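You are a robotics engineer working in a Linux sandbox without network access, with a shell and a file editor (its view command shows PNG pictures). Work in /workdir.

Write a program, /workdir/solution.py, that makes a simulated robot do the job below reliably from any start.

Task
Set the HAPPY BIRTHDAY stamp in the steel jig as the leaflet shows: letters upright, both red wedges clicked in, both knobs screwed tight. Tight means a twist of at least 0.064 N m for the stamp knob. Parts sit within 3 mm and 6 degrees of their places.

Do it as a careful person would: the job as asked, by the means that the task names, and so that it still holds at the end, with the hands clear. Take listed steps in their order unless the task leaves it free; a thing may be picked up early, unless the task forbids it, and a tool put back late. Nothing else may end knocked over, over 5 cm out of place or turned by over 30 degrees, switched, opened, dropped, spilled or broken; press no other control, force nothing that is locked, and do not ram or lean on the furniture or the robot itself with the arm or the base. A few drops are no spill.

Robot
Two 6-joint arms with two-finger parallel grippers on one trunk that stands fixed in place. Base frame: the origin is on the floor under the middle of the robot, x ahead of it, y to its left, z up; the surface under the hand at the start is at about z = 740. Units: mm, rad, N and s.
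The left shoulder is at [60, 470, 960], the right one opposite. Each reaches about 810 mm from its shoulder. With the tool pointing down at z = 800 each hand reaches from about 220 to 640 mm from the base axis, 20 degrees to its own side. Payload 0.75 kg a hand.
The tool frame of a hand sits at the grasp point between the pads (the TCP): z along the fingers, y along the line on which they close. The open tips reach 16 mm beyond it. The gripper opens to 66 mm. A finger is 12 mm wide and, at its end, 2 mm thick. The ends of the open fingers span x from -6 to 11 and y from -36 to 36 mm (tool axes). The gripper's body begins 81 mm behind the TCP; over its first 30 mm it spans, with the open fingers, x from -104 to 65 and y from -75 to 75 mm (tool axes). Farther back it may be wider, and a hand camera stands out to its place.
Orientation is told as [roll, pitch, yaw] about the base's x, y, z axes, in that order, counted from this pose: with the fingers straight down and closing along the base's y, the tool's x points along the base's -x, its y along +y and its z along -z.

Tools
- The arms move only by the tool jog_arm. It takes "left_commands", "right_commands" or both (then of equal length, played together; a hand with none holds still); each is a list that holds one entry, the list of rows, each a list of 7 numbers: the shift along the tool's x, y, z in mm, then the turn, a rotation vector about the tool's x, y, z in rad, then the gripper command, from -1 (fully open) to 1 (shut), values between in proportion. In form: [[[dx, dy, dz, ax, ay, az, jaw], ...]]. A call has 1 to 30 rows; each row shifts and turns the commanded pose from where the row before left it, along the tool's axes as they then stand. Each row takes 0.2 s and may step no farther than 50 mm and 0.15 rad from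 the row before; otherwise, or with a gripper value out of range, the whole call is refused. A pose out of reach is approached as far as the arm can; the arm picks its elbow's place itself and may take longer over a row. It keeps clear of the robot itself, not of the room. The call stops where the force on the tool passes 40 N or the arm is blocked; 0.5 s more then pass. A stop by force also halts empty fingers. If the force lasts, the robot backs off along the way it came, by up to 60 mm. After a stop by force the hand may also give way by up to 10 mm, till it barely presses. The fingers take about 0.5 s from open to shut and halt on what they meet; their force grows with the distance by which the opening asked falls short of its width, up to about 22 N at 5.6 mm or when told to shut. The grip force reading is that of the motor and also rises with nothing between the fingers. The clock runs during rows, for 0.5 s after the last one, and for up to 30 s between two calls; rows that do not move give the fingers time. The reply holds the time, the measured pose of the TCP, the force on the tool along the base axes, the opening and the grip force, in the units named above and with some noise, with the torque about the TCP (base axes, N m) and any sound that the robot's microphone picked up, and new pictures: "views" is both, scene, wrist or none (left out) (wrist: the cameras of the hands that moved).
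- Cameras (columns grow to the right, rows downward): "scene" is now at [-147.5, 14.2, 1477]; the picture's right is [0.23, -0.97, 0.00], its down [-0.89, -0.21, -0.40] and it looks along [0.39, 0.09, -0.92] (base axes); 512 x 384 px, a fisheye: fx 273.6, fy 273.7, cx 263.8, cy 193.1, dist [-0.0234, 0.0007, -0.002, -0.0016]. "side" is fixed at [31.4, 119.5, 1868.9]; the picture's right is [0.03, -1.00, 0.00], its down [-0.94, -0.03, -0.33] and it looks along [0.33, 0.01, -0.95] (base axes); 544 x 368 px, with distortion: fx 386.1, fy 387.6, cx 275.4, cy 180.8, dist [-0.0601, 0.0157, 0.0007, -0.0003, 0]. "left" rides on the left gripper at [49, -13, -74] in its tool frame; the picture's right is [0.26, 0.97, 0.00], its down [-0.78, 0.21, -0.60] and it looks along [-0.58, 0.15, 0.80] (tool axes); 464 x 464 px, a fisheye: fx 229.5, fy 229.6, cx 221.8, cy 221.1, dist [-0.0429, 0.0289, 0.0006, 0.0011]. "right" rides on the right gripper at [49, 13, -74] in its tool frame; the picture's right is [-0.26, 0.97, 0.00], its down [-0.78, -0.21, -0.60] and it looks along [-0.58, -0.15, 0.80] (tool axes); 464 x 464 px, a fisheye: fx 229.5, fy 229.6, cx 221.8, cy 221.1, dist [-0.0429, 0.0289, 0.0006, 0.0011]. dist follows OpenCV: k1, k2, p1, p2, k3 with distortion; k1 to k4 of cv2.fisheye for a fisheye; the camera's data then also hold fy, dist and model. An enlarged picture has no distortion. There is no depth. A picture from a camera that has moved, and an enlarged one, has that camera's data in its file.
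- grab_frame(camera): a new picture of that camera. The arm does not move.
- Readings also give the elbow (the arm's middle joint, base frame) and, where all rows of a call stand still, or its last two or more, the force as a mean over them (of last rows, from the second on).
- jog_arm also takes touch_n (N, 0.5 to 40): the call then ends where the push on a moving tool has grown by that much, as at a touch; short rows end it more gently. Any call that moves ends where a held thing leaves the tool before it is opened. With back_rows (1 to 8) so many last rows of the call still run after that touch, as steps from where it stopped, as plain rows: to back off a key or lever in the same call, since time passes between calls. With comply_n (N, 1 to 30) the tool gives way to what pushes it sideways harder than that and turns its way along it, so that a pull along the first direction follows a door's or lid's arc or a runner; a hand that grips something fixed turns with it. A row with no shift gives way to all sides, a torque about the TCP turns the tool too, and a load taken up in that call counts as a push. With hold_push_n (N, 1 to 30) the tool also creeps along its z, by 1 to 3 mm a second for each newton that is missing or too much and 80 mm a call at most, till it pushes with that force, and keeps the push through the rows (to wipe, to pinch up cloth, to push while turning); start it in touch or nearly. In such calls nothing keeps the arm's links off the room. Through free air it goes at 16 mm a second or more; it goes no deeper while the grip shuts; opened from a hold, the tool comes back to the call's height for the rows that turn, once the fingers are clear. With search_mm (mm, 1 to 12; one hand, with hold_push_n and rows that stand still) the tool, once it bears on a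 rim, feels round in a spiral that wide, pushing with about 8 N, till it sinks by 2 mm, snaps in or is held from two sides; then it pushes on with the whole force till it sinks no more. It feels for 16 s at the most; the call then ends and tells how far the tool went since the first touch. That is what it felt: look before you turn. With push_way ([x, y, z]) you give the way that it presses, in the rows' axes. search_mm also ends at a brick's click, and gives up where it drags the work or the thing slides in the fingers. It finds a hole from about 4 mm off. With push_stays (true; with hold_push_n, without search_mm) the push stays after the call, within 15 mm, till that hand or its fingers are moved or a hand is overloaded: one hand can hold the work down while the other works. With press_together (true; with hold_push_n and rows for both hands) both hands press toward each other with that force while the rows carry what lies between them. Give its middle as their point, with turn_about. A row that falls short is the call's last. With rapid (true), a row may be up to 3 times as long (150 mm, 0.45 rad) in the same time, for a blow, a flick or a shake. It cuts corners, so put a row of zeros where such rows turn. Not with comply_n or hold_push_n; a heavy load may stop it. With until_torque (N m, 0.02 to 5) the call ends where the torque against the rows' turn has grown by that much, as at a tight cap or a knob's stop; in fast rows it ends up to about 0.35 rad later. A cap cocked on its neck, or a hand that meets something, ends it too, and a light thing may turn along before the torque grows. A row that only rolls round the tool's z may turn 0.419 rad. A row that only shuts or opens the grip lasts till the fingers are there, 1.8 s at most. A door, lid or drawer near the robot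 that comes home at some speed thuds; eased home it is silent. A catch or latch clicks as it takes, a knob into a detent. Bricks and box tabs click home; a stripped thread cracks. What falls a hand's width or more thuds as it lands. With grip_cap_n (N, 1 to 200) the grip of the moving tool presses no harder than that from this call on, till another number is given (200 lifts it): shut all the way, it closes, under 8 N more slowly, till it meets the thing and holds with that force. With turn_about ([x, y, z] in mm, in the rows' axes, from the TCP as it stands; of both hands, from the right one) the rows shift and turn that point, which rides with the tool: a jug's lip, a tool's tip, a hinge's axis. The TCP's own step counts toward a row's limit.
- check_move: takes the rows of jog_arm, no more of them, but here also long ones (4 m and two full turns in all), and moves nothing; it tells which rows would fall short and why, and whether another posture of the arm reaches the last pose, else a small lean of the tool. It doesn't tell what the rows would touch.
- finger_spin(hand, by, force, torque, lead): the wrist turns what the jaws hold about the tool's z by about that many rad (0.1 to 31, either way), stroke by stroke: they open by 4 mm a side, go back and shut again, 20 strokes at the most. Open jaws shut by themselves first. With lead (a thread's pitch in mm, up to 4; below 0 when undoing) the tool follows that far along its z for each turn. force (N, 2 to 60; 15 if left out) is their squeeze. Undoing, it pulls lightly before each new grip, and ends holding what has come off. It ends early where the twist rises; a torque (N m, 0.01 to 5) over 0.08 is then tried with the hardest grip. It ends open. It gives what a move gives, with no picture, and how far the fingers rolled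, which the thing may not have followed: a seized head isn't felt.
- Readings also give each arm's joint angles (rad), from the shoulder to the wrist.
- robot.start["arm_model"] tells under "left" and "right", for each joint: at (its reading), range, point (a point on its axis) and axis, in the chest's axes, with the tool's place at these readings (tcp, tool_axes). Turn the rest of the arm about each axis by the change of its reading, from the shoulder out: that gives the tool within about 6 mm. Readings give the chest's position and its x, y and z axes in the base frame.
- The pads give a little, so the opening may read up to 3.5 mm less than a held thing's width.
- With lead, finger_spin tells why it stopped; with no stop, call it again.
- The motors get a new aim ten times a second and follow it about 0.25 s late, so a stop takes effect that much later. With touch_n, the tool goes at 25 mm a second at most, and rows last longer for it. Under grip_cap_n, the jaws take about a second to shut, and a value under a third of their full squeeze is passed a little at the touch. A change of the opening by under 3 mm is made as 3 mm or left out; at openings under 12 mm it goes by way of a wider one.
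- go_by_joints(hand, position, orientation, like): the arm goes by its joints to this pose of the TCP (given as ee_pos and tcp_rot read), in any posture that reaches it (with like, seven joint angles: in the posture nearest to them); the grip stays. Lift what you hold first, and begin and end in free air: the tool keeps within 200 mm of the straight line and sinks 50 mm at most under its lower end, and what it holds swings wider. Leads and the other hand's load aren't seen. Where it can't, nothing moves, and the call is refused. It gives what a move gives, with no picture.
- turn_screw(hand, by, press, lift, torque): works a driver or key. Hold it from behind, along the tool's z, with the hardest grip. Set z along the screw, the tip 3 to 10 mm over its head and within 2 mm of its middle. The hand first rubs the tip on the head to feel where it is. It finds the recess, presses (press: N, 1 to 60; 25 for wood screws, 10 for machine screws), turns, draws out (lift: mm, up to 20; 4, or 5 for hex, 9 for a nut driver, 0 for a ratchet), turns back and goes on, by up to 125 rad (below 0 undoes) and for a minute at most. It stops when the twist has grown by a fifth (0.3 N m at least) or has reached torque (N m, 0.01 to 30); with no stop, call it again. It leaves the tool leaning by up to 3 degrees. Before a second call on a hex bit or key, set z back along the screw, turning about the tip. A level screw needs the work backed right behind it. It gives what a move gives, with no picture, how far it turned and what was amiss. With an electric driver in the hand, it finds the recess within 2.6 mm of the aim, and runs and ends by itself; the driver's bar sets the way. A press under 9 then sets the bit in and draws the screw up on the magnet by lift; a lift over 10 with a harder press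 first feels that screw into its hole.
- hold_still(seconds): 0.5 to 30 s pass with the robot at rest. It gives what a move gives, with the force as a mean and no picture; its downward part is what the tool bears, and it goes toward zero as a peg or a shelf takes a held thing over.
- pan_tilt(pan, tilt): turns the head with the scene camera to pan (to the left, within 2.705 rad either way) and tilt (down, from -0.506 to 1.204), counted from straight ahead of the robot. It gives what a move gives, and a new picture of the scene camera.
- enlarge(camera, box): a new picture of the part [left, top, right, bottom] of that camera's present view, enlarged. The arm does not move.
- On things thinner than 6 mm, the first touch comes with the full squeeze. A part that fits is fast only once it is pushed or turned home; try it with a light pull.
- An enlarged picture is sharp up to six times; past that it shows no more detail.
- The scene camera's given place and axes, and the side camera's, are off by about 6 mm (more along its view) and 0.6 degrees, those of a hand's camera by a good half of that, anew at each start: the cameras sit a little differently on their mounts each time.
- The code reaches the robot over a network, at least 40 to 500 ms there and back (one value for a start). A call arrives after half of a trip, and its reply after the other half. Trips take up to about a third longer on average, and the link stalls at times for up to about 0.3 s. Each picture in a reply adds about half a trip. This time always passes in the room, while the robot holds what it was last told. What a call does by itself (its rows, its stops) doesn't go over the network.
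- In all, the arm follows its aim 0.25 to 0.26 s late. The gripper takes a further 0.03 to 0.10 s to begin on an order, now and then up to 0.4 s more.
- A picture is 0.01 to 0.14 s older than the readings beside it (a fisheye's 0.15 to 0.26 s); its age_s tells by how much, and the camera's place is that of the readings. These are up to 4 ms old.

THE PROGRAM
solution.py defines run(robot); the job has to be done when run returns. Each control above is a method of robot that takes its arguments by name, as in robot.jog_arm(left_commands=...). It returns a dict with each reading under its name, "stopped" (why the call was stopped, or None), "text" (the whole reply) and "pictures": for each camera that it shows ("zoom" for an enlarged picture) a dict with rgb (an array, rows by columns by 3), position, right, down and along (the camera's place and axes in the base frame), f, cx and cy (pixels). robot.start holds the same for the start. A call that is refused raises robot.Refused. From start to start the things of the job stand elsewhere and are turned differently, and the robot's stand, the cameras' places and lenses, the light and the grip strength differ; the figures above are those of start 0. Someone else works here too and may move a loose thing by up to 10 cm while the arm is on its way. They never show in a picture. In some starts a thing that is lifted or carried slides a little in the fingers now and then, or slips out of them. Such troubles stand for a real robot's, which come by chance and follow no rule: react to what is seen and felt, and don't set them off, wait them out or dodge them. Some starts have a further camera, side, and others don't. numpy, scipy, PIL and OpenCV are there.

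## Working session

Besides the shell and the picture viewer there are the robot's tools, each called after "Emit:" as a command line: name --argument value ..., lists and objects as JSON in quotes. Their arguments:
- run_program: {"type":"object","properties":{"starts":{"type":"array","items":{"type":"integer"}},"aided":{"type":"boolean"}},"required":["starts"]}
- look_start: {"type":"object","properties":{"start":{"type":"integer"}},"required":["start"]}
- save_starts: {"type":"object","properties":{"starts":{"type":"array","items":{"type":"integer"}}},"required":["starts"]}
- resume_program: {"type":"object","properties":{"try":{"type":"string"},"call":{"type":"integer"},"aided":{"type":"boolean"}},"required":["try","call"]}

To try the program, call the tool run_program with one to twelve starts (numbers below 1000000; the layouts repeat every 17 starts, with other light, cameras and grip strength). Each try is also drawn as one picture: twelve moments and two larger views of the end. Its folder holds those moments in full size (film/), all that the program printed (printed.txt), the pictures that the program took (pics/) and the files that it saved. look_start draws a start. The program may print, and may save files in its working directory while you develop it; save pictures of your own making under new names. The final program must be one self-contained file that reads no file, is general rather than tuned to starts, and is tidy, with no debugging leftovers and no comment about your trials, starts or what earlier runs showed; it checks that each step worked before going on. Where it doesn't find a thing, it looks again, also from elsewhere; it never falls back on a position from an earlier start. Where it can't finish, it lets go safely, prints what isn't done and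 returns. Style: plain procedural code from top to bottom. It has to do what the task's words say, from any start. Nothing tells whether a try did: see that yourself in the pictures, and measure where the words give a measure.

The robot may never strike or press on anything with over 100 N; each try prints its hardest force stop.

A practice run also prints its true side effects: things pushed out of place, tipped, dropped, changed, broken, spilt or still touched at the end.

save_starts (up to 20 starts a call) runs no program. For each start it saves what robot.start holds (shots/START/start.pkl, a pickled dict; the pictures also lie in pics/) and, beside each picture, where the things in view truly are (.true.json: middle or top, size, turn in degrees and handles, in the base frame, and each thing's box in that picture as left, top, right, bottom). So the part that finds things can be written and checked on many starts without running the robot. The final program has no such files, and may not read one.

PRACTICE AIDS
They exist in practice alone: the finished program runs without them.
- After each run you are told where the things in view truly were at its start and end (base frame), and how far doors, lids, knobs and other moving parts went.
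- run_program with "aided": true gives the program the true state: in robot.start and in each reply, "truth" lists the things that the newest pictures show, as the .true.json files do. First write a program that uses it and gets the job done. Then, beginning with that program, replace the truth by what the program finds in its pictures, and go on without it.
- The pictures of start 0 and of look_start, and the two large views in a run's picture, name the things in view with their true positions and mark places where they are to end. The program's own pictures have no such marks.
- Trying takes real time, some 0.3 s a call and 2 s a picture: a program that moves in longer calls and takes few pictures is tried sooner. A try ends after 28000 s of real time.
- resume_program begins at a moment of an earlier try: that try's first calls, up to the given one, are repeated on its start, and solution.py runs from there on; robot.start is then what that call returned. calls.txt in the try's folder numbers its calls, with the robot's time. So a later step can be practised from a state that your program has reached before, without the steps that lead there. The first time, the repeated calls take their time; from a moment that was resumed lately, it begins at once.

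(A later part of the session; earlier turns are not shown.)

```bash
cd /workdir; cat src/p4*.py src/p5*.py src/p6*.py
```

```text
# ---------------------------------------------------------------- reading a stamp's top

def bar(left, right, low, high):
    return [(left, low), (right, low), (right, high), (left, high)]


def slant(x0, y0, x1, y1, width):
    return [(x0, y0), (x0 + width, y0), (x1 + width, y1), (x1, y1)]


def bowl(right, low, high):
    angles = np.linspace(-np.pi / 2, np.pi / 2, 13)
    r, y = (high - low) / 2, (low + high) / 2
    outer = [(-5, low), *zip(right - r + r * np.cos(angles), y + r * np.sin(angles)), (-5, high)]
    inner = [(-5, low + 2.1), *zip(right - r - 0.6 + (r - 2.1) * np.cos(angles), y + (r - 2.1) * np.sin(angles)),
             (-5, high - 2.1)]
    return outer + inner[::-1]


STEM = bar(-5.3, -2.6, -4.7, 8.2)
GLYPHS = {
    'A': [slant(-6.3, -4.7, -1.6, 8.2, 2.7), slant(3.6, -4.7, -1.1, 8.2, 2.7), bar(-3.5, 3.5, -1.4, 0.6)],
    'B': [STEM, bowl(5.3, 1.0, 8.2), bowl(6.0, -4.7, 3.0)],
    'D': [STEM, bowl(6.1, -4.7, 8.2)],
    'E': [bar(-4.9, -2.2, -4.7, 8.2), bar(-4, 5.2, 6.1, 8.2), bar(-4, 4.6, 0.8, 2.9), bar(-4, 5.5, -4.7, -2.6)],
    'F': [bar(-4.4, -1.7, -4.7, 8.2), bar(-4, 5.1, 6.1, 8.2), bar(-4, 4.8, 0.0, 2.1)],
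    'H': [STEM, bar(2.8, 5.5, -4.7, 8.2), bar(-3, 3, 0.8, 3.1)],
    'I': [bar(-1.35, 1.35, -4.7, 8.2)],
    'K': [STEM, slant(-5.0, 0.2, 3.0, 8.2, 3.1), slant(3.4, -4.7, -2.3, 2.5, 3.2)],
    'L': [bar(-4.4, -1.7, -4.7, 8.2), bar(-4, 5.2, -4.7, -2.6)],
    'P': [bar(-4.9, -2.2, -4.7, 8.2), bowl(5.8, -0.1, 8.2)],
    'R': [STEM, bowl(5.6, 0.2, 8.2), slant(3.4, -4.7, 0.0, 0.8, 3.0)],
    'T': [bar(-5.5, 5.5, 6.1, 8.2), bar(-1.35, 1.35, -4.7, 8.2)],
    'Y': [bar(-1.35, 1.35, -4.7, 0.8), slant(-1.4, 0.6, -5.9, 8.2, 2.8), slant(-1.4, 0.6, 3.1, 8.2, 2.8)],
}
FLOWER = '*'
SIGNS = [*GLYPHS, FLOWER]


def top_pattern(sign):
    """The middle 15 x 19 mm of a stamp's top, a pixel to a mm with y along the rows, centred and normalised."""
    image = np.full((190, 150, 3), 240, np.uint8)
    ring = np.exp(2j * np.pi * np.arange(24) / 24)
    if sign == FLOWER:
        discs = [(petal + 3.1 * ring, (215, 70, 100)) for petal in 4.7 * ring[::4]] + [(2.9 * ring, (245, 190, 70))]
        paints = [(np.c_[disc.real, disc.imag], colour) for disc, colour in discs]
    else:
        paints = [(stroke, (35, 35, 35)) for stroke in GLYPHS[sign]] + [(bar(*np.ravel(RED_LINE)), (200, 50, 55))]
    for polygon, colour in paints:
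        cv2.fillPoly(image, [np.rint(np.array(polygon) * 160 + (1192, 1512)).astype(np.int32)], colour, shift=4)
    image = cv2.resize(cv2.GaussianBlur(image.astype(np.float32), (0, 0), 4), (15, 19), interpolation=cv2.INTER_AREA)
    image -= image.mean((0, 1))
    return image / norm(image)


PATTERNS = {sign: top_pattern(sign) for sign in SIGNS}


def likeness(view, pose, signs, reach):
    """How well each sign matches on a stamp's top, for shifts in y and x of up to reach, a mm apart."""
    x, y = np.meshgrid(np.arange(-2 * reach - 14.5, 2 * reach + 15), np.arange(-2 * reach - 18.5, 2 * reach + 19))
    pixels = project(view, carry(pose, np.stack([x / 2, y / 2, np.full_like(x, STAMP_HEIGHT)], -1)))
    image = cv2.resize(sample(view.rgb, pixels).astype(np.float32), None, fx=0.5, fy=0.5, interpolation=cv2.INTER_AREA)
    return np.array([cv2.matchTemplate(image, PATTERNS[sign], cv2.TM_CCOEFF_NORMED) for sign in signs])


def peak_of(scores):
    """The shift in x and y from the middle of a table of scores to its peak."""
    row, column = np.clip(np.unravel_index(scores.argmax(), scores.shape), 1, len(scores) - 2)
    a, b, c = np.array([scores[row, column - 1:column + 2], scores[row - 1:row + 2, column]]).T
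    nudge = np.clip(0.5 * (a - c) / (a - 2 * b + c - 1e-9), -1, 1)
    return np.array([*((column, row) + nudge - len(scores) // 2), 0])


def read_top(view, pose, reach, step):
    """Read a stamp at turns `step` degrees apart: its sign, its pose, the match, and the lead over other readings."""
    turns = np.arange(0, 360, step) * DEG
    poses = pose @ about(Z, turns)
    scores = np.array([likeness(view, trial, SIGNS, reach) for trial in poses])
    table = scores.max((2, 3))
    turn, sign = np.unravel_index(table.argmax(), table.shape)
    match = table[turn, sign]
    table[(np.cos(turns - turns[turn]) > 0.7) | (SIGNS[sign] == FLOWER), sign] = 0
    return SIGNS[sign], poses[turn] @ rigid(peak_of(scores[turn, sign])), match, match - table.max()


# ---------------------------------------------------------------- the survey by the head camera

RESTING = (2, 2, 0.3, 0.1, 0.1, 5)


def thing_of(kind, pose):
    return Record(kind=kind, pose=pose, sign=None, lead=0.0, set=False, doubtful=False, examined=False)


def middle_of(thing):
    return carry(thing.pose, thing.kind.shape.middle)


def upright(thing):
    return thing.pose[2, 2] > 0.95


def stitch(whole, tiles):
    """One view without distortion from pictures that one camera took from one place."""
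    view = Record(pose=whole.pose, focal=np.array([1000.0, 1000.0]), centre=np.array([900.0, 520.0]), fisheye=None)
    points = origin(view.pose) + 1000 * rays(view, np.stack(np.meshgrid(np.arange(1800), np.arange(900)), -1))
    view.rgb = sample(whole.rgb, project(whole, points))
    depth = np.zeros(points.shape[:2])
    for tile in tiles:
        pixels = project(tile, points)
        inside = np.minimum(pixels, np.array(tile.rgb.shape[1::-1]) - 1 - pixels).min(-1)
        view.rgb[inside > depth] = sample(tile.rgb, pixels)[inside > depth]
        depth = np.maximum(depth, inside)
    return view


def level_grid(xs, ys, height):
    x, y = np.meshgrid(xs, ys, indexing='ij')
    return np.stack([x, y, np.full(x.shape, height)], -1)


def tints_of(rgb):
    """Red and blue against green, whatever the brightness."""
    level = np.log(rgb + 8.0)
    return level[..., ::2] - level[..., 1:2]


def table_tint(views):
    tints = []
    for view in views:
        pixels = project(view, level_grid(range(300, 640, 10), range(-400, 400, 10), TABLE))
        tints.append(tints_of(sample(view.rgb, pixels))[in_picture(view, pixels, 60)])
    return np.median(np.vstack(tints), 0)


def colours_in(view):
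    """Masks of the parts' colours, judged against the table's so that the cast of light and camera drops out."""
    smooth = cv2.GaussianBlur(view.rgb.astype(np.float32), (0, 0), 1)
    red, blue = np.moveaxis(tints_of(smooth) - view.tint, -1, 0)
    hue = np.arctan2(blue - 0.15, red - 0.11) / DEG
    warm = (red > 0.13) & (np.hypot(blue - 0.15, red - 0.11) > 0.15)
    bare, glare = np.hypot(red, blue) < 0.09, smooth[..., 1] > 245
    return {'table': bare, 'teal': red < -0.13, 'red': warm & (hue > -18), 'wood': warm & (hue < -18),
            'brown': warm & (hue < -18) & (hue > -53), 'tan': warm & (hue < -53),
            'grey': np.where(glare, smooth[..., 2] > 225, ~bare & ~warm & (red > 0)), 'glare': glare}


def blobs_in(mask, least):
    """The boxes (left, top, width, height) round a mask's larger blobs, the largest first."""
    mask = cv2.morphologyEx(mask.astype(np.uint8), cv2.MORPH_OPEN, np.ones((3, 3), np.uint8))
    stats = cv2.connectedComponentsWithStats(mask)[2][1:]
    return [row[:4] for row in stats[np.argsort(-stats[:, 4])] if row[4] >= least]


def table_bounds(view):
    """The near right and the far left corner of the table top that the view shows."""
    grid = level_grid(np.arange(150, 1100, 4.0), np.arange(-850, 750, 4.0), TABLE)
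    bare = sample(colours_in(view)['table'].astype(np.uint8), project(view, grid))
    rows, columns = (np.flatnonzero(bare.mean(axis) > 0.2) for axis in (1, 0))
    return grid[rows[0], columns[0], :2], grid[rows[-1], columns[-1], :2]


def silhouette(view, solids, pose, corner=(0, 0), size=None):
    mask = np.zeros(size or view.rgb.shape[:2], np.uint8)
    for solid in solids:
        pixels = np.rint(16 * (project(view, carry(pose, solid)) - corner)).astype(np.int32)
        cv2.fillConvexPoly(mask, cv2.convexHull(pixels), 1, shift=4)
    return mask


def best_match(view, evidence, blob, kinds, yaws, rests=None):
    """The kind and resting pose that explain most of the picture at a blob, and how well they agree with it.

    Evidence has one layer for the part's colour and one for a stamp's top: 1 for, -1 against, 0 where unknown.
    """
    centre = blob[:2] + blob[2:] / 2
    best, most = (None, None, 0.0), 0.0
    for kind in kinds:
        for rest in kind.rests[:rests]:
            height = TABLE + carry(rest, kind.shape.middle)[2]
            spot = on_level(view, centre, height)
            half = int(kind.radius * view.focal[0] / ((spot - origin(view.pose)) @ view.pose[:3, 2])) + 8
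            span = np.maximum(blob[2:] // 2, 10)
            areas = [cv2.getRectSubPix(layer, tuple(2 * (span + half) + 1), tuple(centre)) for layer in evidence]
            for pose in rigid(spot - (height - TABLE) * Z, np.multiply.outer(yaws, Z)) @ rest:
                window = centre - half, (2 * half + 1, 2 * half + 1)
                body = silhouette(view, kind.shape.solids, pose, *window).astype(np.float32)
                shows_top = kind.name == 'stamp' and carry(inv(pose), origin(view.pose))[2] > STAMP_HEIGHT
                top = silhouette(view, [kind.shape.solids[0][1::2]] * int(shows_top), pose, *window).astype(np.float32)
                scores = sum(cv2.matchTemplate(area, pattern, cv2.TM_CCORR)
                             for area, pattern in zip(areas, (body - top, top)) if pattern.any())
                _, score, _, at = cv2.minMaxLoc(scores)
                if score > most:
                    shift = on_level(view, centre + at - span, height) - spot
                    best, most = (kind, rigid(shift) @ pose, score / body.sum()), score
    return best


def find_all(view, colours, free, kinds, least, step, most=99, legible=False):
    """The things of these kinds in the free part of a view, which is left smaller by them.

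    With legible, only stamps that stand and can be read are taken.
    """
    found, tried = [], set()
    seeds = colours[kinds[0].colour]
    own = colours['wood'] if kinds[0].colour in ('tan', 'brown') else seeds
    votes = [np.where(own, 1, np.where(colours['glare'] | colours['teal'], 0, -1)), np.where(own | colours['table'], -1, 1)]
    while len(found) < most:
        blobs = [blob for blob in blobs_in(seeds & free, least) if tuple(blob) not in tried]
        if not blobs:
            break
        tried.add(tuple(blobs[0]))
        evidence = [np.where(free, layer, -0.2).astype(np.float32) for layer in votes]
        kind, pose, score = best_match(view, evidence, blobs[0], kinds, np.arange(0, 360, step) * DEG, legible or None)
        thing = thing_of(kind, pose)
        if score > 0.35 and (kind.name == 'stamp' and identify(view, thing, 8, 10) or not legible):
            turns = range(0, 180, 30) if thing.sign == FLOWER else (0,)
            fits = [fit([view], thing.kind.shape, thing.pose @ about(Z, turn * DEG), RESTING) for turn in turns]
            thing.pose, share = max(fits, key=lambda result: result[1])
            if share > 0.4 or kind is not JIG:
                claim(view, free, thing)
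                found.append(thing)
    return found


def claim(view, free, thing):
    free &= cv2.dilate(silhouette(view, thing.kind.shape.solids, thing.pose), np.ones((3, 3), np.uint8)) == 0


def identify(view, stamp, reach, step):
    """Read a stamp's top if the view shows it, and keep the reading if it is the clearest so far."""
    if unit(carry(inv(stamp.pose), origin(view.pose)) - STAMP_HEIGHT * Z)[2] < 0.25:
        return False
    sign, pose, match, lead = read_top(view, stamp.pose, reach, step)
    if match > 0.72 and lead * match > stamp.lead:
        stamp.sign, stamp.lead, stamp.pose = sign, lead * match, pose
        stamp.kind = FLOWER_STAMP if sign == FLOWER else LETTER_STAMP
    return match > 0.72


def find_leaflet(view, colours):
    """The leaflet, by the teal drawing on it."""
    teal = ndimage.binary_closing(ndimage.binary_opening(colours['teal'], iterations=2), iterations=5)
    outlines = cv2.findContours(teal.astype(np.uint8), cv2.RETR_EXTERNAL, cv2.CHAIN_APPROX_SIMPLE)[0]
    for hull in sorted(map(cv2.convexHull, outlines), key=cv2.contourArea)[:-3:-1]:
        evidence = cv2.fillConvexPoly(np.full(teal.shape, -1, np.float32), hull, 1)
        _, pose, score = best_match(view, [evidence], np.array(cv2.boundingRect(hull)), [DRAWING],
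                                    np.arange(-120, -59, 3) * DEG)
        if score > 0.6:
            return thing_of(LEAFLET, fit([view], DRAWING.shape, pose, (6, 6, 1, 0.2, 0.2, 2))[0])
    raise Trouble('the leaflet is not found')


def survey(view, bounds, known):
    """All things that a view shows on the table, apart from those that are known."""
    colours, (low, high) = colours_in(view), bounds
    free = silhouette(view, [block(*zip(low + 3, high - 3), (TABLE,))], np.eye(4)) > 0
    kinds = [thing.kind for thing in known]
    things = [] if LEAFLET in kinds else [find_leaflet(view, colours)]
    for thing in known + things:
        if thing.kind not in (JIG, FRAME):
            claim(view, free, thing)
    if FRAME not in kinds:
        for frame in find_all(view, colours, free, [FRAME], 2000, 6, 1):
            arrows = carry(frame.pose, level_grid((-81, -80, -79, 79, 80, 81), (-22, -20, 20, 22), FRAME_HEIGHT))
            shine = sample(view.rgb, project(view, arrows))[..., 0]
            if shine[:3].mean() > shine[3:].mean():
                frame.pose = frame.pose @ about(Z, np.pi)
            things.append(frame)
    things += find_all(view, colours, free, [WEDGE], 150, 12)
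    things += find_all(view, colours, free, [KNOB], 150, 12)
    for legible in (True, False):
        things += find_all(view, colours, free, STAMPS, 80, 20, legible=legible)
    if JIG not in kinds:
        for jig in find_all(view, colours, free, [JIG], 8000, 6, 1):
            jig.pose = jig.pose @ JIG.twins[int(jig.pose[1, 0] > 0)]
            things.append(jig)
    return things


# ---------------------------------------------------------------- moving an arm

JOINT_LOW = np.array([-2.0, -1.5, 0.47, -2.9, 0.2, -2.9])
JOINT_HIGH = np.array([2.0, 1.2, 2.9, 2.9, 2.05, 2.9])
SAG = np.array([0, -8, 0, 2, -2, 0]) * 1e-3
LEAST_STEP = np.array([1, 1, 1.5, 3, 3, 3]) * 1e-3
STIFFNESS = np.array([43, 265, 227, 10, 37, 10]) * 1e3
WIDE_OPEN = 66.0


def read_tool(reply, name):
    return rigid(reply[name + '_ee_pos'], Rotation.from_euler('xyz', reply[name + '_tcp_rot']).as_rotvec()) @ DOWN


def arm_of(start, name):
    """An arm's state. Joints and tool are the true ones, as far as its errors are calibrated."""
    lens = view_of(start['pictures'][name])
    mount = inv(read_tool(start, name)) @ lens.pose
    shoulder = np.array([60.0, 470 * SIDES[name], 960])
    arm = Record(name=name, side=SIDES[name], lens=lens, nominal_shoulder=shoulder, shoulder=shoulder,
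                 nominal_mount=mount, mount=mount, offsets=np.zeros(6), lean=np.zeros(6), push=0.0,
                 opening=WIDE_OPEN, width=WIDE_OPEN, load=None, hold=None, parked=False, tint=None)
    locate(arm, read_tool(start, name))
    arm.goal = arm.tool
    return arm


def read_joints(arm, read):
    return joints_for(Record(shoulder=arm.nominal_shoulder), read)


def locate(arm, read):
    arm.read = read
    arm.joints = read_joints(arm, read) + arm.offsets
    arm.tool = tool_at(arm, arm.joints)
    if arm.load:
        arm.load.pose = arm.tool @ arm.hold


def note(cell, reply):
    cell.clicks += any(sound in str(reply.get('heard')) for sound in ('snap', 'click'))
    for arm in cell.arms:
        arm.width = reply[arm.name + '_width']
        locate(arm, read_tool(reply, arm.name))
    return reply


def jog(cell, arm, steps, **options):
    """Play rows of six numbers with the arm's present opening."""
    rows = [[*map(float, step), 1 - 2 * float(arm.opening) / WIDE_OPEN] for step in steps]
    arm.parked = False
    for first in range(0, len(rows), 30):
        reply = note(cell, cell.robot.jog_arm(**{arm.name + '_commands': [rows[first:first + 30]]}, **options))
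        if reply['stopped']:
            arm.lean, arm.push, arm.goal = -SAG / play_at(arm.joints), 0.0, arm.tool
            if not options:
                raise Trouble(f"the {arm.name} arm was stopped: {reply['stopped']}")
            break
    return reply


def play_at(joints):
    """How far each joint's aim has to go back before friction lets the joint follow."""
    return (np.array([3.5, 30, 10, 5, 7, 5]) + np.multiply.outer(joints[..., 1], [0, 13, 0, 0, 0, 0])) * 1e-3


def give_at(arm, joints):
    """How far each joint's aim has to go on for the fingertips to push down with one newton."""
    nudged = carry(tool_at(arm, joints[:, None] + 1e-4 * np.eye(6)), FINGERTIP)
    return (carry(tool_at(arm, joints), FINGERTIP)[:, 2:] - nudged[..., 2]) / 1e-4 / STIFFNESS


def follow(cell, arm, path, lead=0.5, push=0.0, **options):
    """Move along a path of joint angles from its first on, and come to push down by so many newtons on the way.

    Each aim leads its joint by a share of the play, in the direction in which the joint goes.
    """
    if not np.isfinite(path).all() or (np.abs(np.diff(path, axis=0)) > 1).any():
        raise Trouble(f'a move is out of the {arm.name} arm\'s reach')
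    leans = [arm.lean]
    for step in np.diff(path, axis=0):
        leans.append(np.clip(leans[-1] + step / LEAST_STEP, -lead, lead))
    pushes = arm.push + np.clip(push - arm.push, *np.outer((-3, 3), np.arange(len(path))))[:, None]
    aims = tool_at(arm, path - arm.offsets + SAG + leans * play_at(path) + pushes * give_at(arm, path))
    steps = []
    for change in inv(aims[:-1]) @ aims[1:]:
        count = int(max(norm(origin(change)) / 49, norm(turn_of(change)) / 0.149)) + 1
        turn = turn_of(change) / count
        steps += [[*carry(rigid(turn=-k * turn), origin(change) / count), *turn] for k in range(count)]
    arm.lean, arm.push, arm.goal = leans[-1], pushes[-1, 0], tool_at(arm, path[-1])
    return jog(cell, arm, steps + [np.zeros(6)] * 2, **options)


def line(start, end, stride):
    """Poses along a straight way, at most a stride apart; a degree of turn counts as three mm."""
    shift, turn = origin(end) - origin(start), turn_of(end @ inv(start))
    shares = np.linspace(0, 1, 2 + int(max(norm(shift), 3 * norm(turn) / DEG) / stride))[1:, None]
    return rigid(origin(start) + shares * shift, shares * turn) @ rigid(-origin(start)) @ start


def glide(cell, arm, *tools, stride=8.0, touching=False, **options):
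    """Move in straight lines: from where the tool is or, while it is touching something, from its last goal."""
    start = arm.goal if touching else arm.tool
    ways = [line(*ends, stride) for ends in zip((start, *tools), tools)]
    return follow(cell, arm, joints_for(arm, np.vstack([start[None], *ways])), **options)


def ease(cell, arm):
    """Take the push off a hand that bears on something."""
    follow(cell, arm, np.linspace(joints_for(arm, arm.goal), arm.joints, 2 + int(arm.push / 3)), lead=0)


def miss(arm, tool, point=FINGERTIP):
    return carry(tool, point) - carry(arm.tool, point)


def settle(cell, arm, tool, tolerance, point=FINGERTIP):
    """Glide to a pose, and correct till a point of the tool is within a tolerance of it that grows after some tries."""
    for extra in 0.3 * np.maximum(np.arange(-3, 7), 0):
        reply = glide(cell, arm, tool)
        if norm(miss(arm, tool, point)) < tolerance + extra or reply[arm.name + '_ft_force'][2] > 14:
            break
    if norm(miss(arm, tool, point)) > tolerance + 2:
        raise Trouble(f'the {arm.name} hand does not get where it is sent')


def feel_round(cell, arm, tool, radius):
    """Take a hand that bears on something once round a level circle."""
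    glide(cell, arm, *rigid(carry(about(Z, np.arange(9) * np.pi / 4), radius * X)) @ tool, tool, touching=True)


def set_jaws(cell, arm, opening):
    arm.opening = opening
    jog(cell, arm, np.zeros((4, 6)))


def raised(pose, height):
    return rigid(np.multiply.outer(height, Z)) @ pose
```

```bash
cd /workdir; cat src/p7*.py src/p8*.py src/p9*.py
```

```text
# ---------------------------------------------------------------- keeping clear of things

def hand_balls(arm, opening):
    """Balls (x, y, z, radius) that cover a hand, in the tool's axes."""
    balls = [(55, -14 * arm.side, -83, 16), (35, 0, -102, 19), (-82, 0, -122, 31), (-45, 0, -112, 25),
             (0, 0, -135, 48), (0, 0, -175, 42), (0, 0, -205, 48)] + [(0, y, -97, 24) for y in range(-60, 61, 20)]
    for s in (-1, 1):
        for share in (0.02, 0.1, 0.2, 0.32, 0.46, 0.62, 0.8, 1):
            (left, right), (inner, outer), z = (tip + share * np.subtract(root, tip) for tip, root in FINGER)
            radius, y = (outer - inner) / 2, s * (opening + inner + outer) / 2
            balls += [(x, y, z, radius) for x in np.linspace(left + 0.6 * radius, right - 0.6 * radius, 4)]
        balls += [(x, s * (opening / 2 + 12), z, 13) for x in (-9, 16) for z in (-34, -50, -66)]
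    return np.array(balls)


def load_balls(kind, hold):
    points = kind.shape.points[::len(kind.shape.points) // 80]
    return np.c_[carry(hold, points), np.zeros(len(points))]


def boxes_of(things):
    return [(thing.pose @ place, half, rounding) for thing in things for place, half, rounding in thing.kind.boxes]


def obstacles(cell, *but):
    """Boxes (pose, half sizes, rounding) for table, walls, the robot's deck, the next table and the things."""
    (_, right), (back, left) = cell.bounds
    room = [((0, -2000, 0), (2000, 2000, TABLE)), ((0, -2000, 0), (2000, right, 2000)),
            ((back, -2000, 0), (2000, 2000, 2000)), ((-500, -700, 0), (182, 700, 835)), ((0, left, 0), (2000, 2000, 860))]
    return ([(rigid(np.add(low, high) / 2), np.subtract(high, low) / 2, 0.0) for low, high in room]
            + boxes_of([thing for thing in cell.things if thing not in but]))


def clearance(poses, balls, boxes, enough):
    """For each pose, the gap between balls that ride on it and the nearest box, up to what is enough."""
    gaps = np.full(len(poses), float(enough))
    centres = carry(poses, balls[:, :3]).reshape(-1, 3)
    radii, owners = np.tile(balls[:, 3], len(poses)), np.repeat(np.arange(len(poses)), len(balls))
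    low, high = (np.ascontiguousarray(centres.T + s * (radii + enough)) for s in (-1, 1))
    for pose, half, rounding in boxes if len(poses) else ():
        middle, extent = origin(pose)[:, None], np.abs(pose[:3, :3]) @ half[:, None]
        near = np.flatnonzero(((low < middle + extent) & (high > middle - extent)).all(0))
        beyond = np.abs((centres[near] - origin(pose)) @ pose[:3, :3]) - half + rounding
        distance = norm(np.maximum(beyond, 0), axis=1) + np.minimum(beyond.max(1), 0) - rounding
        np.minimum.at(gaps, owners[near], distance - radii[near])
    return gaps


FOREARM_BALLS = np.array([(0, 0, z, 45) for z in range(0, 300, 50)], float)


def arm_clearance(arm, joints, opening, boxes, enough, load=np.zeros((0, 4))):
    _, forearm, tool = links(arm, joints)
    return np.minimum(clearance(tool, np.vstack([hand_balls(arm, opening), load]), boxes, enough),
                      clearance(forearm, FOREARM_BALLS, boxes, enough))


def strain(joints):
    """A cost that grows as a joint nears the end of its range, and is infinite beyond it."""
    slack = np.nan_to_num(np.minimum(joints - JOINT_LOW, JOINT_HIGH - joints), nan=-1).min(-1)
    return np.where(slack > 0, np.exp(-slack / 0.12), np.inf)


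def sweep(arm, start, end):
    """Joint angles evenly on the way from one set to another, a row apart."""
    tools = tool_at(arm, np.linspace(start, end, 11))
    changes = inv(tools[:-1]) @ tools[1:]
    rows = 10 * max(norm(origin(changes), axis=1).max() / 36, norm(turn_of(changes), axis=1).max() / 0.135)
    return np.linspace(start, end, 2 + int(max(rows, np.abs(end - start).max() / 0.25)))[1:]


def parking(arm):
    return joints_for(arm, rigid((250, 480 * arm.side, 1000)) @ DOWN)


def travel(cell, arm, tool):
    """Go to a pose through free air, in an arc as high as it takes. The other arm is parked first."""
    goal, start = joints_for(arm, tool), arm.joints
    if not np.isfinite(goal).all():
        raise Trouble(f'a place is out of the {arm.name} arm\'s reach')
    if np.abs(goal - parking(arm)).max() > 0.01:
        park(cell, *[other for other in cell.arms if other is not arm])
    boxes = obstacles(cell, arm.load)
    load = load_balls(arm.load.kind, arm.hold) if arm.load else np.zeros((0, 4))
    opening = max(arm.opening, arm.width)
    ends = arm_clearance(arm, np.array([start, goal]), opening, boxes, 25, load)
    best = (-np.inf, None)
    for middle, lift in itertools.product(([], [parking(arm)]), (0.05, 0.12, 0.22, 0.35)):
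        up = np.array([0, -lift, 0, 0, 0, 0])
        stops = [start, start + up, *middle, goal + up, goal]
        legs = [sweep(arm, *leg) for leg in zip(stops, stops[1:])]
        gaps = [arm_clearance(arm, leg, opening, boxes, 25, load).min() for leg in legs]
        room = min(gaps[0] - (ends[0] - 25), *gaps[1:-1], gaps[-1] - (ends[1] - 25))
        best = max(best, (room, legs), key=lambda route: route[0])
        if room > 22:
            break
    if best[0] < 8:
        raise Trouble(f'the {arm.name} arm has no free way')
    follow(cell, arm, np.vstack([start, *best[1]]))


def park(cell, *arms):
    for arm in arms:
        if not arm.parked:
            travel(cell, arm, tool_at(arm, parking(arm)))
            arm.parked = True


# ---------------------------------------------------------------- taking pictures

def enlarged(cell, camera, view, points):
    """An enlarged picture of the part of a camera's whole view that holds these points."""
    pixels, size = project(view, points), np.array(view.rgb.shape[1::-1])
    low, high = np.clip(pixels.min(0), 0, size - 40), np.clip(pixels.max(0), 40, size)
    box = [int(value) for value in (*low, *np.maximum(high, low + 40))]
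    return view_of(cell.robot.enlarge(camera=camera, box=box)['pictures']['zoom'])


def head_view(cell):
    """A sharp view of the whole table, with the arms out of the way."""
    park(cell, *cell.arms)
    whole = view_of(cell.robot.grab_frame(camera='scene')['pictures']['scene'])
    tiles = [enlarged(cell, 'scene', whole, block((x - 155, x + 155), (y - 180, y + 180), (TABLE,)))
             for x in (350, 640) for y in (300, -40, -380)]
    view = stitch(whole, tiles)
    view.pose = cell.head_error @ view.pose
    view.tint = table_tint([view])
    return view


def hand_view(cell, arm, points):
    """An enlarged view of these points by a hand's camera, with the camera's true pose."""
    arm.lens.pose = arm.tool @ arm.mount
    nominal = arm.read @ arm.nominal_mount
    view = enlarged(cell, arm.name, arm.lens, points)
    locate(arm, rigid(origin(view.pose) - origin(nominal)) @ arm.read)
    view.pose, view.tint = arm.lens.pose @ inv(nominal) @ view.pose, arm.tint
    return view


def around(centre, reach):
    return centre + reach * np.vstack([np.eye(3), -np.eye(3)])


# ---------------------------------------------------------------- calibration

def finger_outline(opening):
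    """A model of the open fingers' outline as the hand's camera sees it."""
    (tip_xs, root_xs), (tip_ys, root_ys), (tip_z, root_z) = FINGER
    points, ways = [], []
    for s in (-1, 1):
        inner, outer, inner_root, outer_root = s * (opening / 2 + np.array([*tip_ys, *root_ys]))
        back = np.array([tip_xs[0], inner, tip_z])
        for a, b, count in ((back, (tip_xs[1], inner, tip_z), 12), (back, (root_xs[0], inner_root, root_z), 20),
                            (np.array([tip_xs[1], outer, tip_z]), (16.1, outer_root, root_z), 20)):
            points += list(np.linspace(a, b, count + 2)[1:-1])
            ways += [unit(b - a)] * count
    facing = np.tile(unit(X - Z), (len(points), 1))
    return Record(faces=[], points=np.array(points), ways=np.array(ways), first=facing, second=facing,
                  sharp=np.ones(len(points), bool), middle=np.array([48.0, 0, -74]))


def finger_sightings(arm, shots):
    """The open fingers' tips in the tool's axes, and the directions in which the hand's camera sees them."""
    views = [Record(**{**vars(view), 'pose': arm.mount}) for view, _ in shots]
    tool, share = fit(views, finger_outline(arm.width), np.eye(4), (3, 1.5, 1.5, 0.3, 0.3, 0.3), arm.mount)
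    points = block(FINGER[0][0], (-arm.width / 2, arm.width / 2), FINGER[2][:1])[:4 * (share > 0.7)]
    return points, unit(carry(inv(arm.mount) @ tool, points))


def calibration_tour(cell, arm, marks, count):
    """Joint angles as unlike as can be, well clear of everything, from which the hand sees several marks."""
    random = np.random.default_rng(1).uniform
    places = random((260, -40, 845), (620, 520, 930), (3000, 3)) * (1, arm.side, 1)
    spin, lean, roll = random((0, 0, 0), (360, 50, 360), (3000, 3)).T * DEG
    joints = joints_for(arm, rigid(places) @ about(Z, spin) @ about(Y, lean) @ about(Z, roll) @ DOWN)
    joints = joints[strain(joints) < 0.5]
    cameras = tool_at(arm, joints) @ arm.mount
    sights = marks - origin(cameras)[:, None]
    ahead = (unit(sights) * cameras[:, None, :3, 2]).sum(2)
    shown = ((norm(sights, axis=2) < 330) & (ahead > 0.68) & (unit(sights)[..., 2] < -0.5)).sum(1)
    free = arm_clearance(arm, joints, WIDE_OPEN, obstacles(cell), 60) > 55
    joints = joints[free & (shown >= min(4, np.sort(shown * free)[-8 * count]))]
    scaled, chosen = joints / joints.std(0), [0]
    while len(chosen) < count:
        chosen.append(norm(scaled[:, None] - scaled[chosen], axis=2).min(1).argmax())
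    tour = [arm.joints]
    while chosen:
        tour.append(joints[chosen.pop(np.abs(joints[chosen] - tour[-1]).max(1).argmin())])
    return tour[1:]


def sightings(view, stamps, reach):
    """Which of the stamps' tops a view shows, and in which directions of the camera's own axes."""
    numbers, ways = [], []
    for number, stamp in enumerate(stamps):
        top = carry(stamp.pose, STAMP_HEIGHT * Z)
        sight = top - origin(view.pose)
        if in_picture(view, project(view, top), 15) and norm(sight) < 1.6 * view.focal[0] and unit(sight)[2] < -0.4:
            scores = likeness(view, stamp.pose, [stamp.sign], reach)[0]
            if scores[1:-1, 1:-1].max() >= max(scores.max(), 0.72):
                numbers.append(number)
                ways.append(unit(carry(inv(view.pose) @ stamp.pose, peak_of(scores) + STAMP_HEIGHT * Z)))
    return np.array(numbers, int), np.reshape(ways, (-1, 3))


HEAD_SPREAD = np.array([7, 7, 9, 0.012, 0.012, 0.012])
ARM_SPREAD = np.array([0.015] * 3 + [0.05] * 3 + [3, 3, 6] + [0.008] * 3 + [3, 1.5, 0.7])


def adjust(cell, head, shots, fingers, stamps, reach):
    """Find the head camera's pose, the arms' errors and the stamps' places that best agree with the pictures.

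    An arm's errors are its joint offsets, its camera's pose on the mount and the shift of its shoulder.
    Returns the smaller of the two arms' counts of sightings that agree with the result.
    """
    nominal = inv(cell.head_error) @ head.pose
    tops = np.array([carry(stamp.pose, STAMP_HEIGHT * Z) for stamp in stamps])
    from_head, from_hands = sightings(head, stamps, 4), []
    for arm, taken in zip(cell.arms, shots):
        rows = []
        for shot, (view, joints) in enumerate(taken):
            view.pose = tool_at(arm, joints + arm.offsets) @ arm.mount
            rows += [(shot, number, *way) for number, way in zip(*sightings(view, stamps, reach))]
        rows = np.reshape(rows, (-1, 5))
        from_hands.append((np.array([joints for _, joints in taken]), *rows[:, :2].T.astype(int), rows[:, 2:]))

    def unpack(x):
        arms = [Record(offsets=values[:6], mount=arm.nominal_mount @ rigid(values[6:9], values[9:12]),
                       shoulder=arm.nominal_shoulder + values[12:])
                for arm, values in zip(cell.arms, x[6:36].reshape(2, -1) * ARM_SPREAD)]
        shifts = np.c_[30 * x[36:].reshape(-1, 2), np.zeros(len(stamps))]
        return nominal @ rigid(*(x[:6] * HEAD_SPREAD).reshape(2, 3)), arms, shifts

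    def errors(x):
        camera, arms, shifts = unpack(x)
        parts = [(unit(carry(inv(camera), (tops + shifts)[from_head[0]])) - from_head[1]) / 0.0004]
        for arm, (joints, shot, number, ways) in zip(arms, from_hands):
            back = inv(tool_at(arm, joints + arm.offsets) @ arm.mount)[shot]
            parts.append((unit(carry(back, (tops + shifts)[number, None])[:, 0]) - ways) / 0.0015)
        return parts + [(unit(carry(inv(arm.mount), points)) - ways) / 0.001 for arm, (points, ways) in zip(arms, fingers)]

    x = np.zeros(36 + 2 * len(stamps))
    for scale in (30, 8, 3, 1.5):
        for _ in range(2):
            weights = [1 / np.hypot(1, norm(part, axis=1, keepdims=True) / scale) for part in errors(x)]
            x = least_squares(lambda y: np.r_[np.vstack([w * e for w, e in zip(weights, errors(y))]).ravel(), y],
                              x, max_nfev=3).x
    head.pose, arms, shifts = unpack(x)
    cell.head_error = head.pose @ inv(nominal)
    for arm, found in zip(cell.arms, arms):
        vars(arm).update(vars(found))
        locate(arm, arm.read)
    for stamp, shift in zip(stamps, shifts):
        stamp.pose = rigid(shift) @ stamp.pose
    return min((norm(part, axis=1) < 3).sum() for part in errors(x)[1:3])


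def calibrate(cell):
    """Let both hands look at the stamps from many sides, and work out where cameras and tools truly are."""
    note(cell, cell.robot.pan_tilt(pan=0.0, tilt=0.87))
    head = head_view(cell)
    cell.bounds = table_bounds(head)
    cell.things = survey(head, cell.bounds, [])
    stamps = [thing for thing in cell.things if thing.sign and upright(thing)]
    if len(stamps) < 8:
        raise Trouble('too few stamps can be read to calibrate by')
    marks = np.array([carry(stamp.pose, STAMP_HEIGHT * Z) for stamp in stamps])
    shots = []
    for arm in cell.arms:
        shots.append([])
        for joints in calibration_tour(cell, arm, marks, 12):
            travel(cell, arm, tool_at(arm, joints))
            view = view_of(cell.robot.grab_frame(camera=arm.name)['pictures'][arm.name])
            shots[-1].append((view, read_joints(arm, view.pose @ inv(arm.nominal_mount))))
        arm.tint = table_tint([view for view, _ in shots[-1]])
    adjust(cell, head, shots, [], stamps, 50)
    for reach in (12, 4):
        fingers = [finger_sightings(arm, taken) for arm, taken in zip(cell.arms, shots)]
        agreeing = adjust(cell, head, shots, fingers, stamps, reach)
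    if agreeing < 25:
        raise Trouble('the calibration does not agree with the pictures')
    park(cell, *cell.arms)
    cell.bounds, cell.things = table_bounds(head), []


# ---------------------------------------------------------------- planning how to get a part to its place

JAW_GAP = 4.5
MOVE_COST = 2.0


def hover(tool):
    """The pose above a grasp at which the fingertips clear everything on the table."""
    return raised(tool, np.maximum(TABLE + 60 - carry(tool, FINGERTIP)[..., 2], 25))


def grasp_costs(arm, kind, poses, boxes, gap):
    """The cost of each grasp of a part at each of these poses: by reach alone, or with boxes by room as well."""
    slopes = np.einsum('...i,gij->...gj', poses[..., 2, :3], kind.grasps[:, :3, :3])
    usable = np.nonzero((slopes[..., 2] < -np.cos(58 * DEG)) & (np.abs(slopes[..., 1]) < 0.52))
    tools, widths = poses[usable[:-1]] @ kind.grasps[usable[-1]], kind.widths[usable[-1]]
    joints = joints_for(arm, tools)
    cost = 2 * strain(joints) + 1.5 * (1 + tools[:, 2, 2]) + 4 * np.abs(tools[:, 2, 1])
    for width in np.unique(widths[np.isfinite(cost)]) if boxes else ():
        chosen = np.flatnonzero(np.isfinite(cost) & (widths == width))
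        above = joints_for(arm, hover(tools[chosen]))
        fine = np.isfinite(strain(above)) & (np.abs(above - joints[chosen]).max(1) < 0.6)
        gaps = np.zeros(len(chosen))
        gaps[fine] = np.minimum(arm_clearance(arm, joints[chosen[fine]], width + 2 * gap, boxes, 15),
                                arm_clearance(arm, above[fine], WIDE_OPEN, boxes, 20) - 5)
        cost[chosen] += np.where(gaps > 1, 4 * np.exp(-gaps / 2.5), np.inf)
    costs = np.full(slopes.shape[:-1], np.inf, np.float32)
    costs[usable] = cost
    return costs


def hold_costs(cell, kind, poses, boxes=None, gap=JAW_GAP):
    """Costs by pose, twin and hold. A hold is an arm with a grasp in which the fingers touch with their tips alone."""
    snug = np.zeros(len(kind.grasps))
    for width in np.unique(kind.widths):
        room = clearance(kind.grasps[kind.widths == width], hand_balls(cell.arms[1], width + 4), kind.boxes, 5)
        snug[kind.widths == width] = np.where(room > 1, 0, np.inf)
    return np.concatenate([grasp_costs(arm, kind, poses[:, None] @ kind.twins, boxes, gap) + snug.astype(np.float32)
                           for arm in cell.arms], 2)


def pick_costs(cell, thing, boxes):
    """The ways to take a part up: costs by skew, twin and hold, and for each skew the part's pose and the jaws' gap.

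    The jaws may close somewhat askew on a part that is hard to reach, which turns it square to them.
    """
    ways = []
    for skew in np.array([0] if thing.kind is FRAME else [0, -10, 10, -20, 20, -28, 28]) * DEG:
        if not ways or ways[0][0].min() > 2:
            pose, gap = rigid(middle_of(thing), skew * Z) @ rigid(-middle_of(thing)) @ thing.pose, JAW_GAP + 12 * abs(skew)
            ways.append((hold_costs(cell, thing.kind, pose[None], boxes, gap)[0] + 9 * abs(skew), pose, gap))
    return [np.array(column) for column in zip(*ways)]


def stages_for(cell, thing, rests=None):
    """Some free places on the table where a part can be put down to be gripped anew, and a cost for each."""
    (_, right), (back, left) = cell.bounds
    taken = np.ones((500, 800), np.uint8)
    taken[110:int(back / 2), int(right / 2) + 400:int(left / 2) + 400] = 0
    for pose, half, _ in boxes_of([other for other in cell.things if other is not thing]):
        corners = carry(pose, block(*zip(-half, half)))[:, 1::-1] / 2 + (400, 0)
        cv2.fillConvexPoly(taken, cv2.convexHull(np.rint(corners).astype(np.int32)), 1)
    room = 2 * ndimage.distance_transform_edt(1 - taken).astype(np.float32)
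    random, count = cell.random, 12000
    places = rigid(random.uniform((240, -560, TABLE), (600, 420, TABLE), (count, 3)),
                   np.multiply.outer(random.uniform(0, 2 * np.pi, count), Z))
    rests = np.array(rests or thing.kind.rests[:-1] or thing.kind.rests)
    chosen = random.integers(0, len(rests), count)
    poses = places @ rests[chosen]
    gaps = sample(room, carry(poses, load_balls(thing.kind, np.eye(4))[:, :3])[..., 1::-1] / 2 + (400, 0)).min(1)
    costs = (np.where(gaps > 8, 2 * np.exp(-gaps / 20), np.inf) + 0.5 * (chosen > 0)
             + norm(origin(places)[:, :2] - (320, -60), axis=1) / 500)
    order = np.argsort(costs + random.uniform(0, 6, count))[:2400 // max(len(thing.kind.twins), 8)]
    order = order[np.isfinite(costs[order])]
    return poses[order], costs[order]


def cheapest_chain(costs, tolls, ends):
    """The cost of the cheapest way from the first state to one of the last few, and its (hold, next state) moves.

    Costs are by state and by hold; a move needs one hold at both of its ends.
    """
    reached = np.where(np.arange(len(costs)) == 0, 0, np.inf)
    layers, best = [], (np.inf, [])
    while len(layers) < 4 and reached.min() + MOVE_COST < best[0]:
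        picks = reached[:, None] + costs
        places = picks.min(0) + costs
        layers.append((picks.argmin(0), places.argmin(1)))
        reached = places.min(1) + tolls + MOVE_COST
        state = len(costs) - ends + reached[-ends:].argmin()
        if reached[state] < best[0]:
            best = (reached[state], [])
            for sources, holds in layers[::-1]:
                best[1].insert(0, (holds[state], state))
                state = sources[holds[state]]
        reached[0] = reached[-ends:] = np.inf
    return best


def plan_move(cell, thing, goal=None, extra=0.0):
    """The first move of the best way to get a part to its goal, or else to any free place; None if there is none.

    Extra is a further cost at the goal for each arm and grasp. In the move, `approach` is the tool's pose in the
    part's axes before the jaws close, `grasp` the same after, and `target` the pose to put the part in.
    """
    kind, others = thing.kind, obstacles(cell, thing)
    picks, sources, gaps = pick_costs(cell, thing, others)
    picks += cell.random.uniform(0, max(cell.failures - 1, 0), picks.shape[-1] // 6).repeat(6)
    poses, tolls, total, chain = np.zeros((0, 4, 4)), np.zeros(1), np.inf, []
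    costs = np.zeros((0, *picks.shape[1:]), np.float32)
    if goal is not None:
        poses, tolls = goal[None], np.zeros(2)
        costs = hold_costs(cell, kind, poses, others) + np.float32(np.ravel(extra))
        total, chain = cheapest_chain(np.vstack([picks.min((0, 1)), costs.min(1)]), tolls, 1)
    if total > 2 * MOVE_COST + 2.5 and np.isfinite(picks).any():
        stages, fees = stages_for(cell, thing)
        ends, checked = len(poses) or len(stages), {len(stages)}
        poses, tolls = np.vstack([stages, poses]), np.insert(tolls, 1, fees)
        costs = np.vstack([hold_costs(cell, kind, stages), costs])
        least = np.vstack([picks.min((0, 1)), costs.min(1)])
        while ends:
            total, chain = cheapest_chain(least, tolls, ends)
            doubtful = [state - 1 for _, state in chain if state - 1 not in checked]
            if not doubtful:
                break
            costs[doubtful] = hold_costs(cell, kind, poses[doubtful], others)
            least[1:][doubtful] = costs[doubtful].min(1)
            least[1:][np.setdiff1d(range(len(poses)), [*checked, *doubtful])] += 0.1
            checked.update(doubtful)
    if not chain:
        return None
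    hold, state = chain[0]
    side, number = divmod(hold, len(kind.grasps))
    skew, twin = divmod(picks[..., hold].argmin(), len(kind.twins))
    return Record(thing=thing, arm=cell.arms[side], grasp=kind.grasps[number], width=kind.widths[number],
                  gap=gaps[skew], last=len(chain) == 1, cost=total,
                  approach=inv(thing.pose) @ sources[skew] @ kind.twins[twin] @ kind.grasps[number],
                  target=poses[state - 1] @ kind.twins[costs[state - 1, :, hold].argmin()])
```

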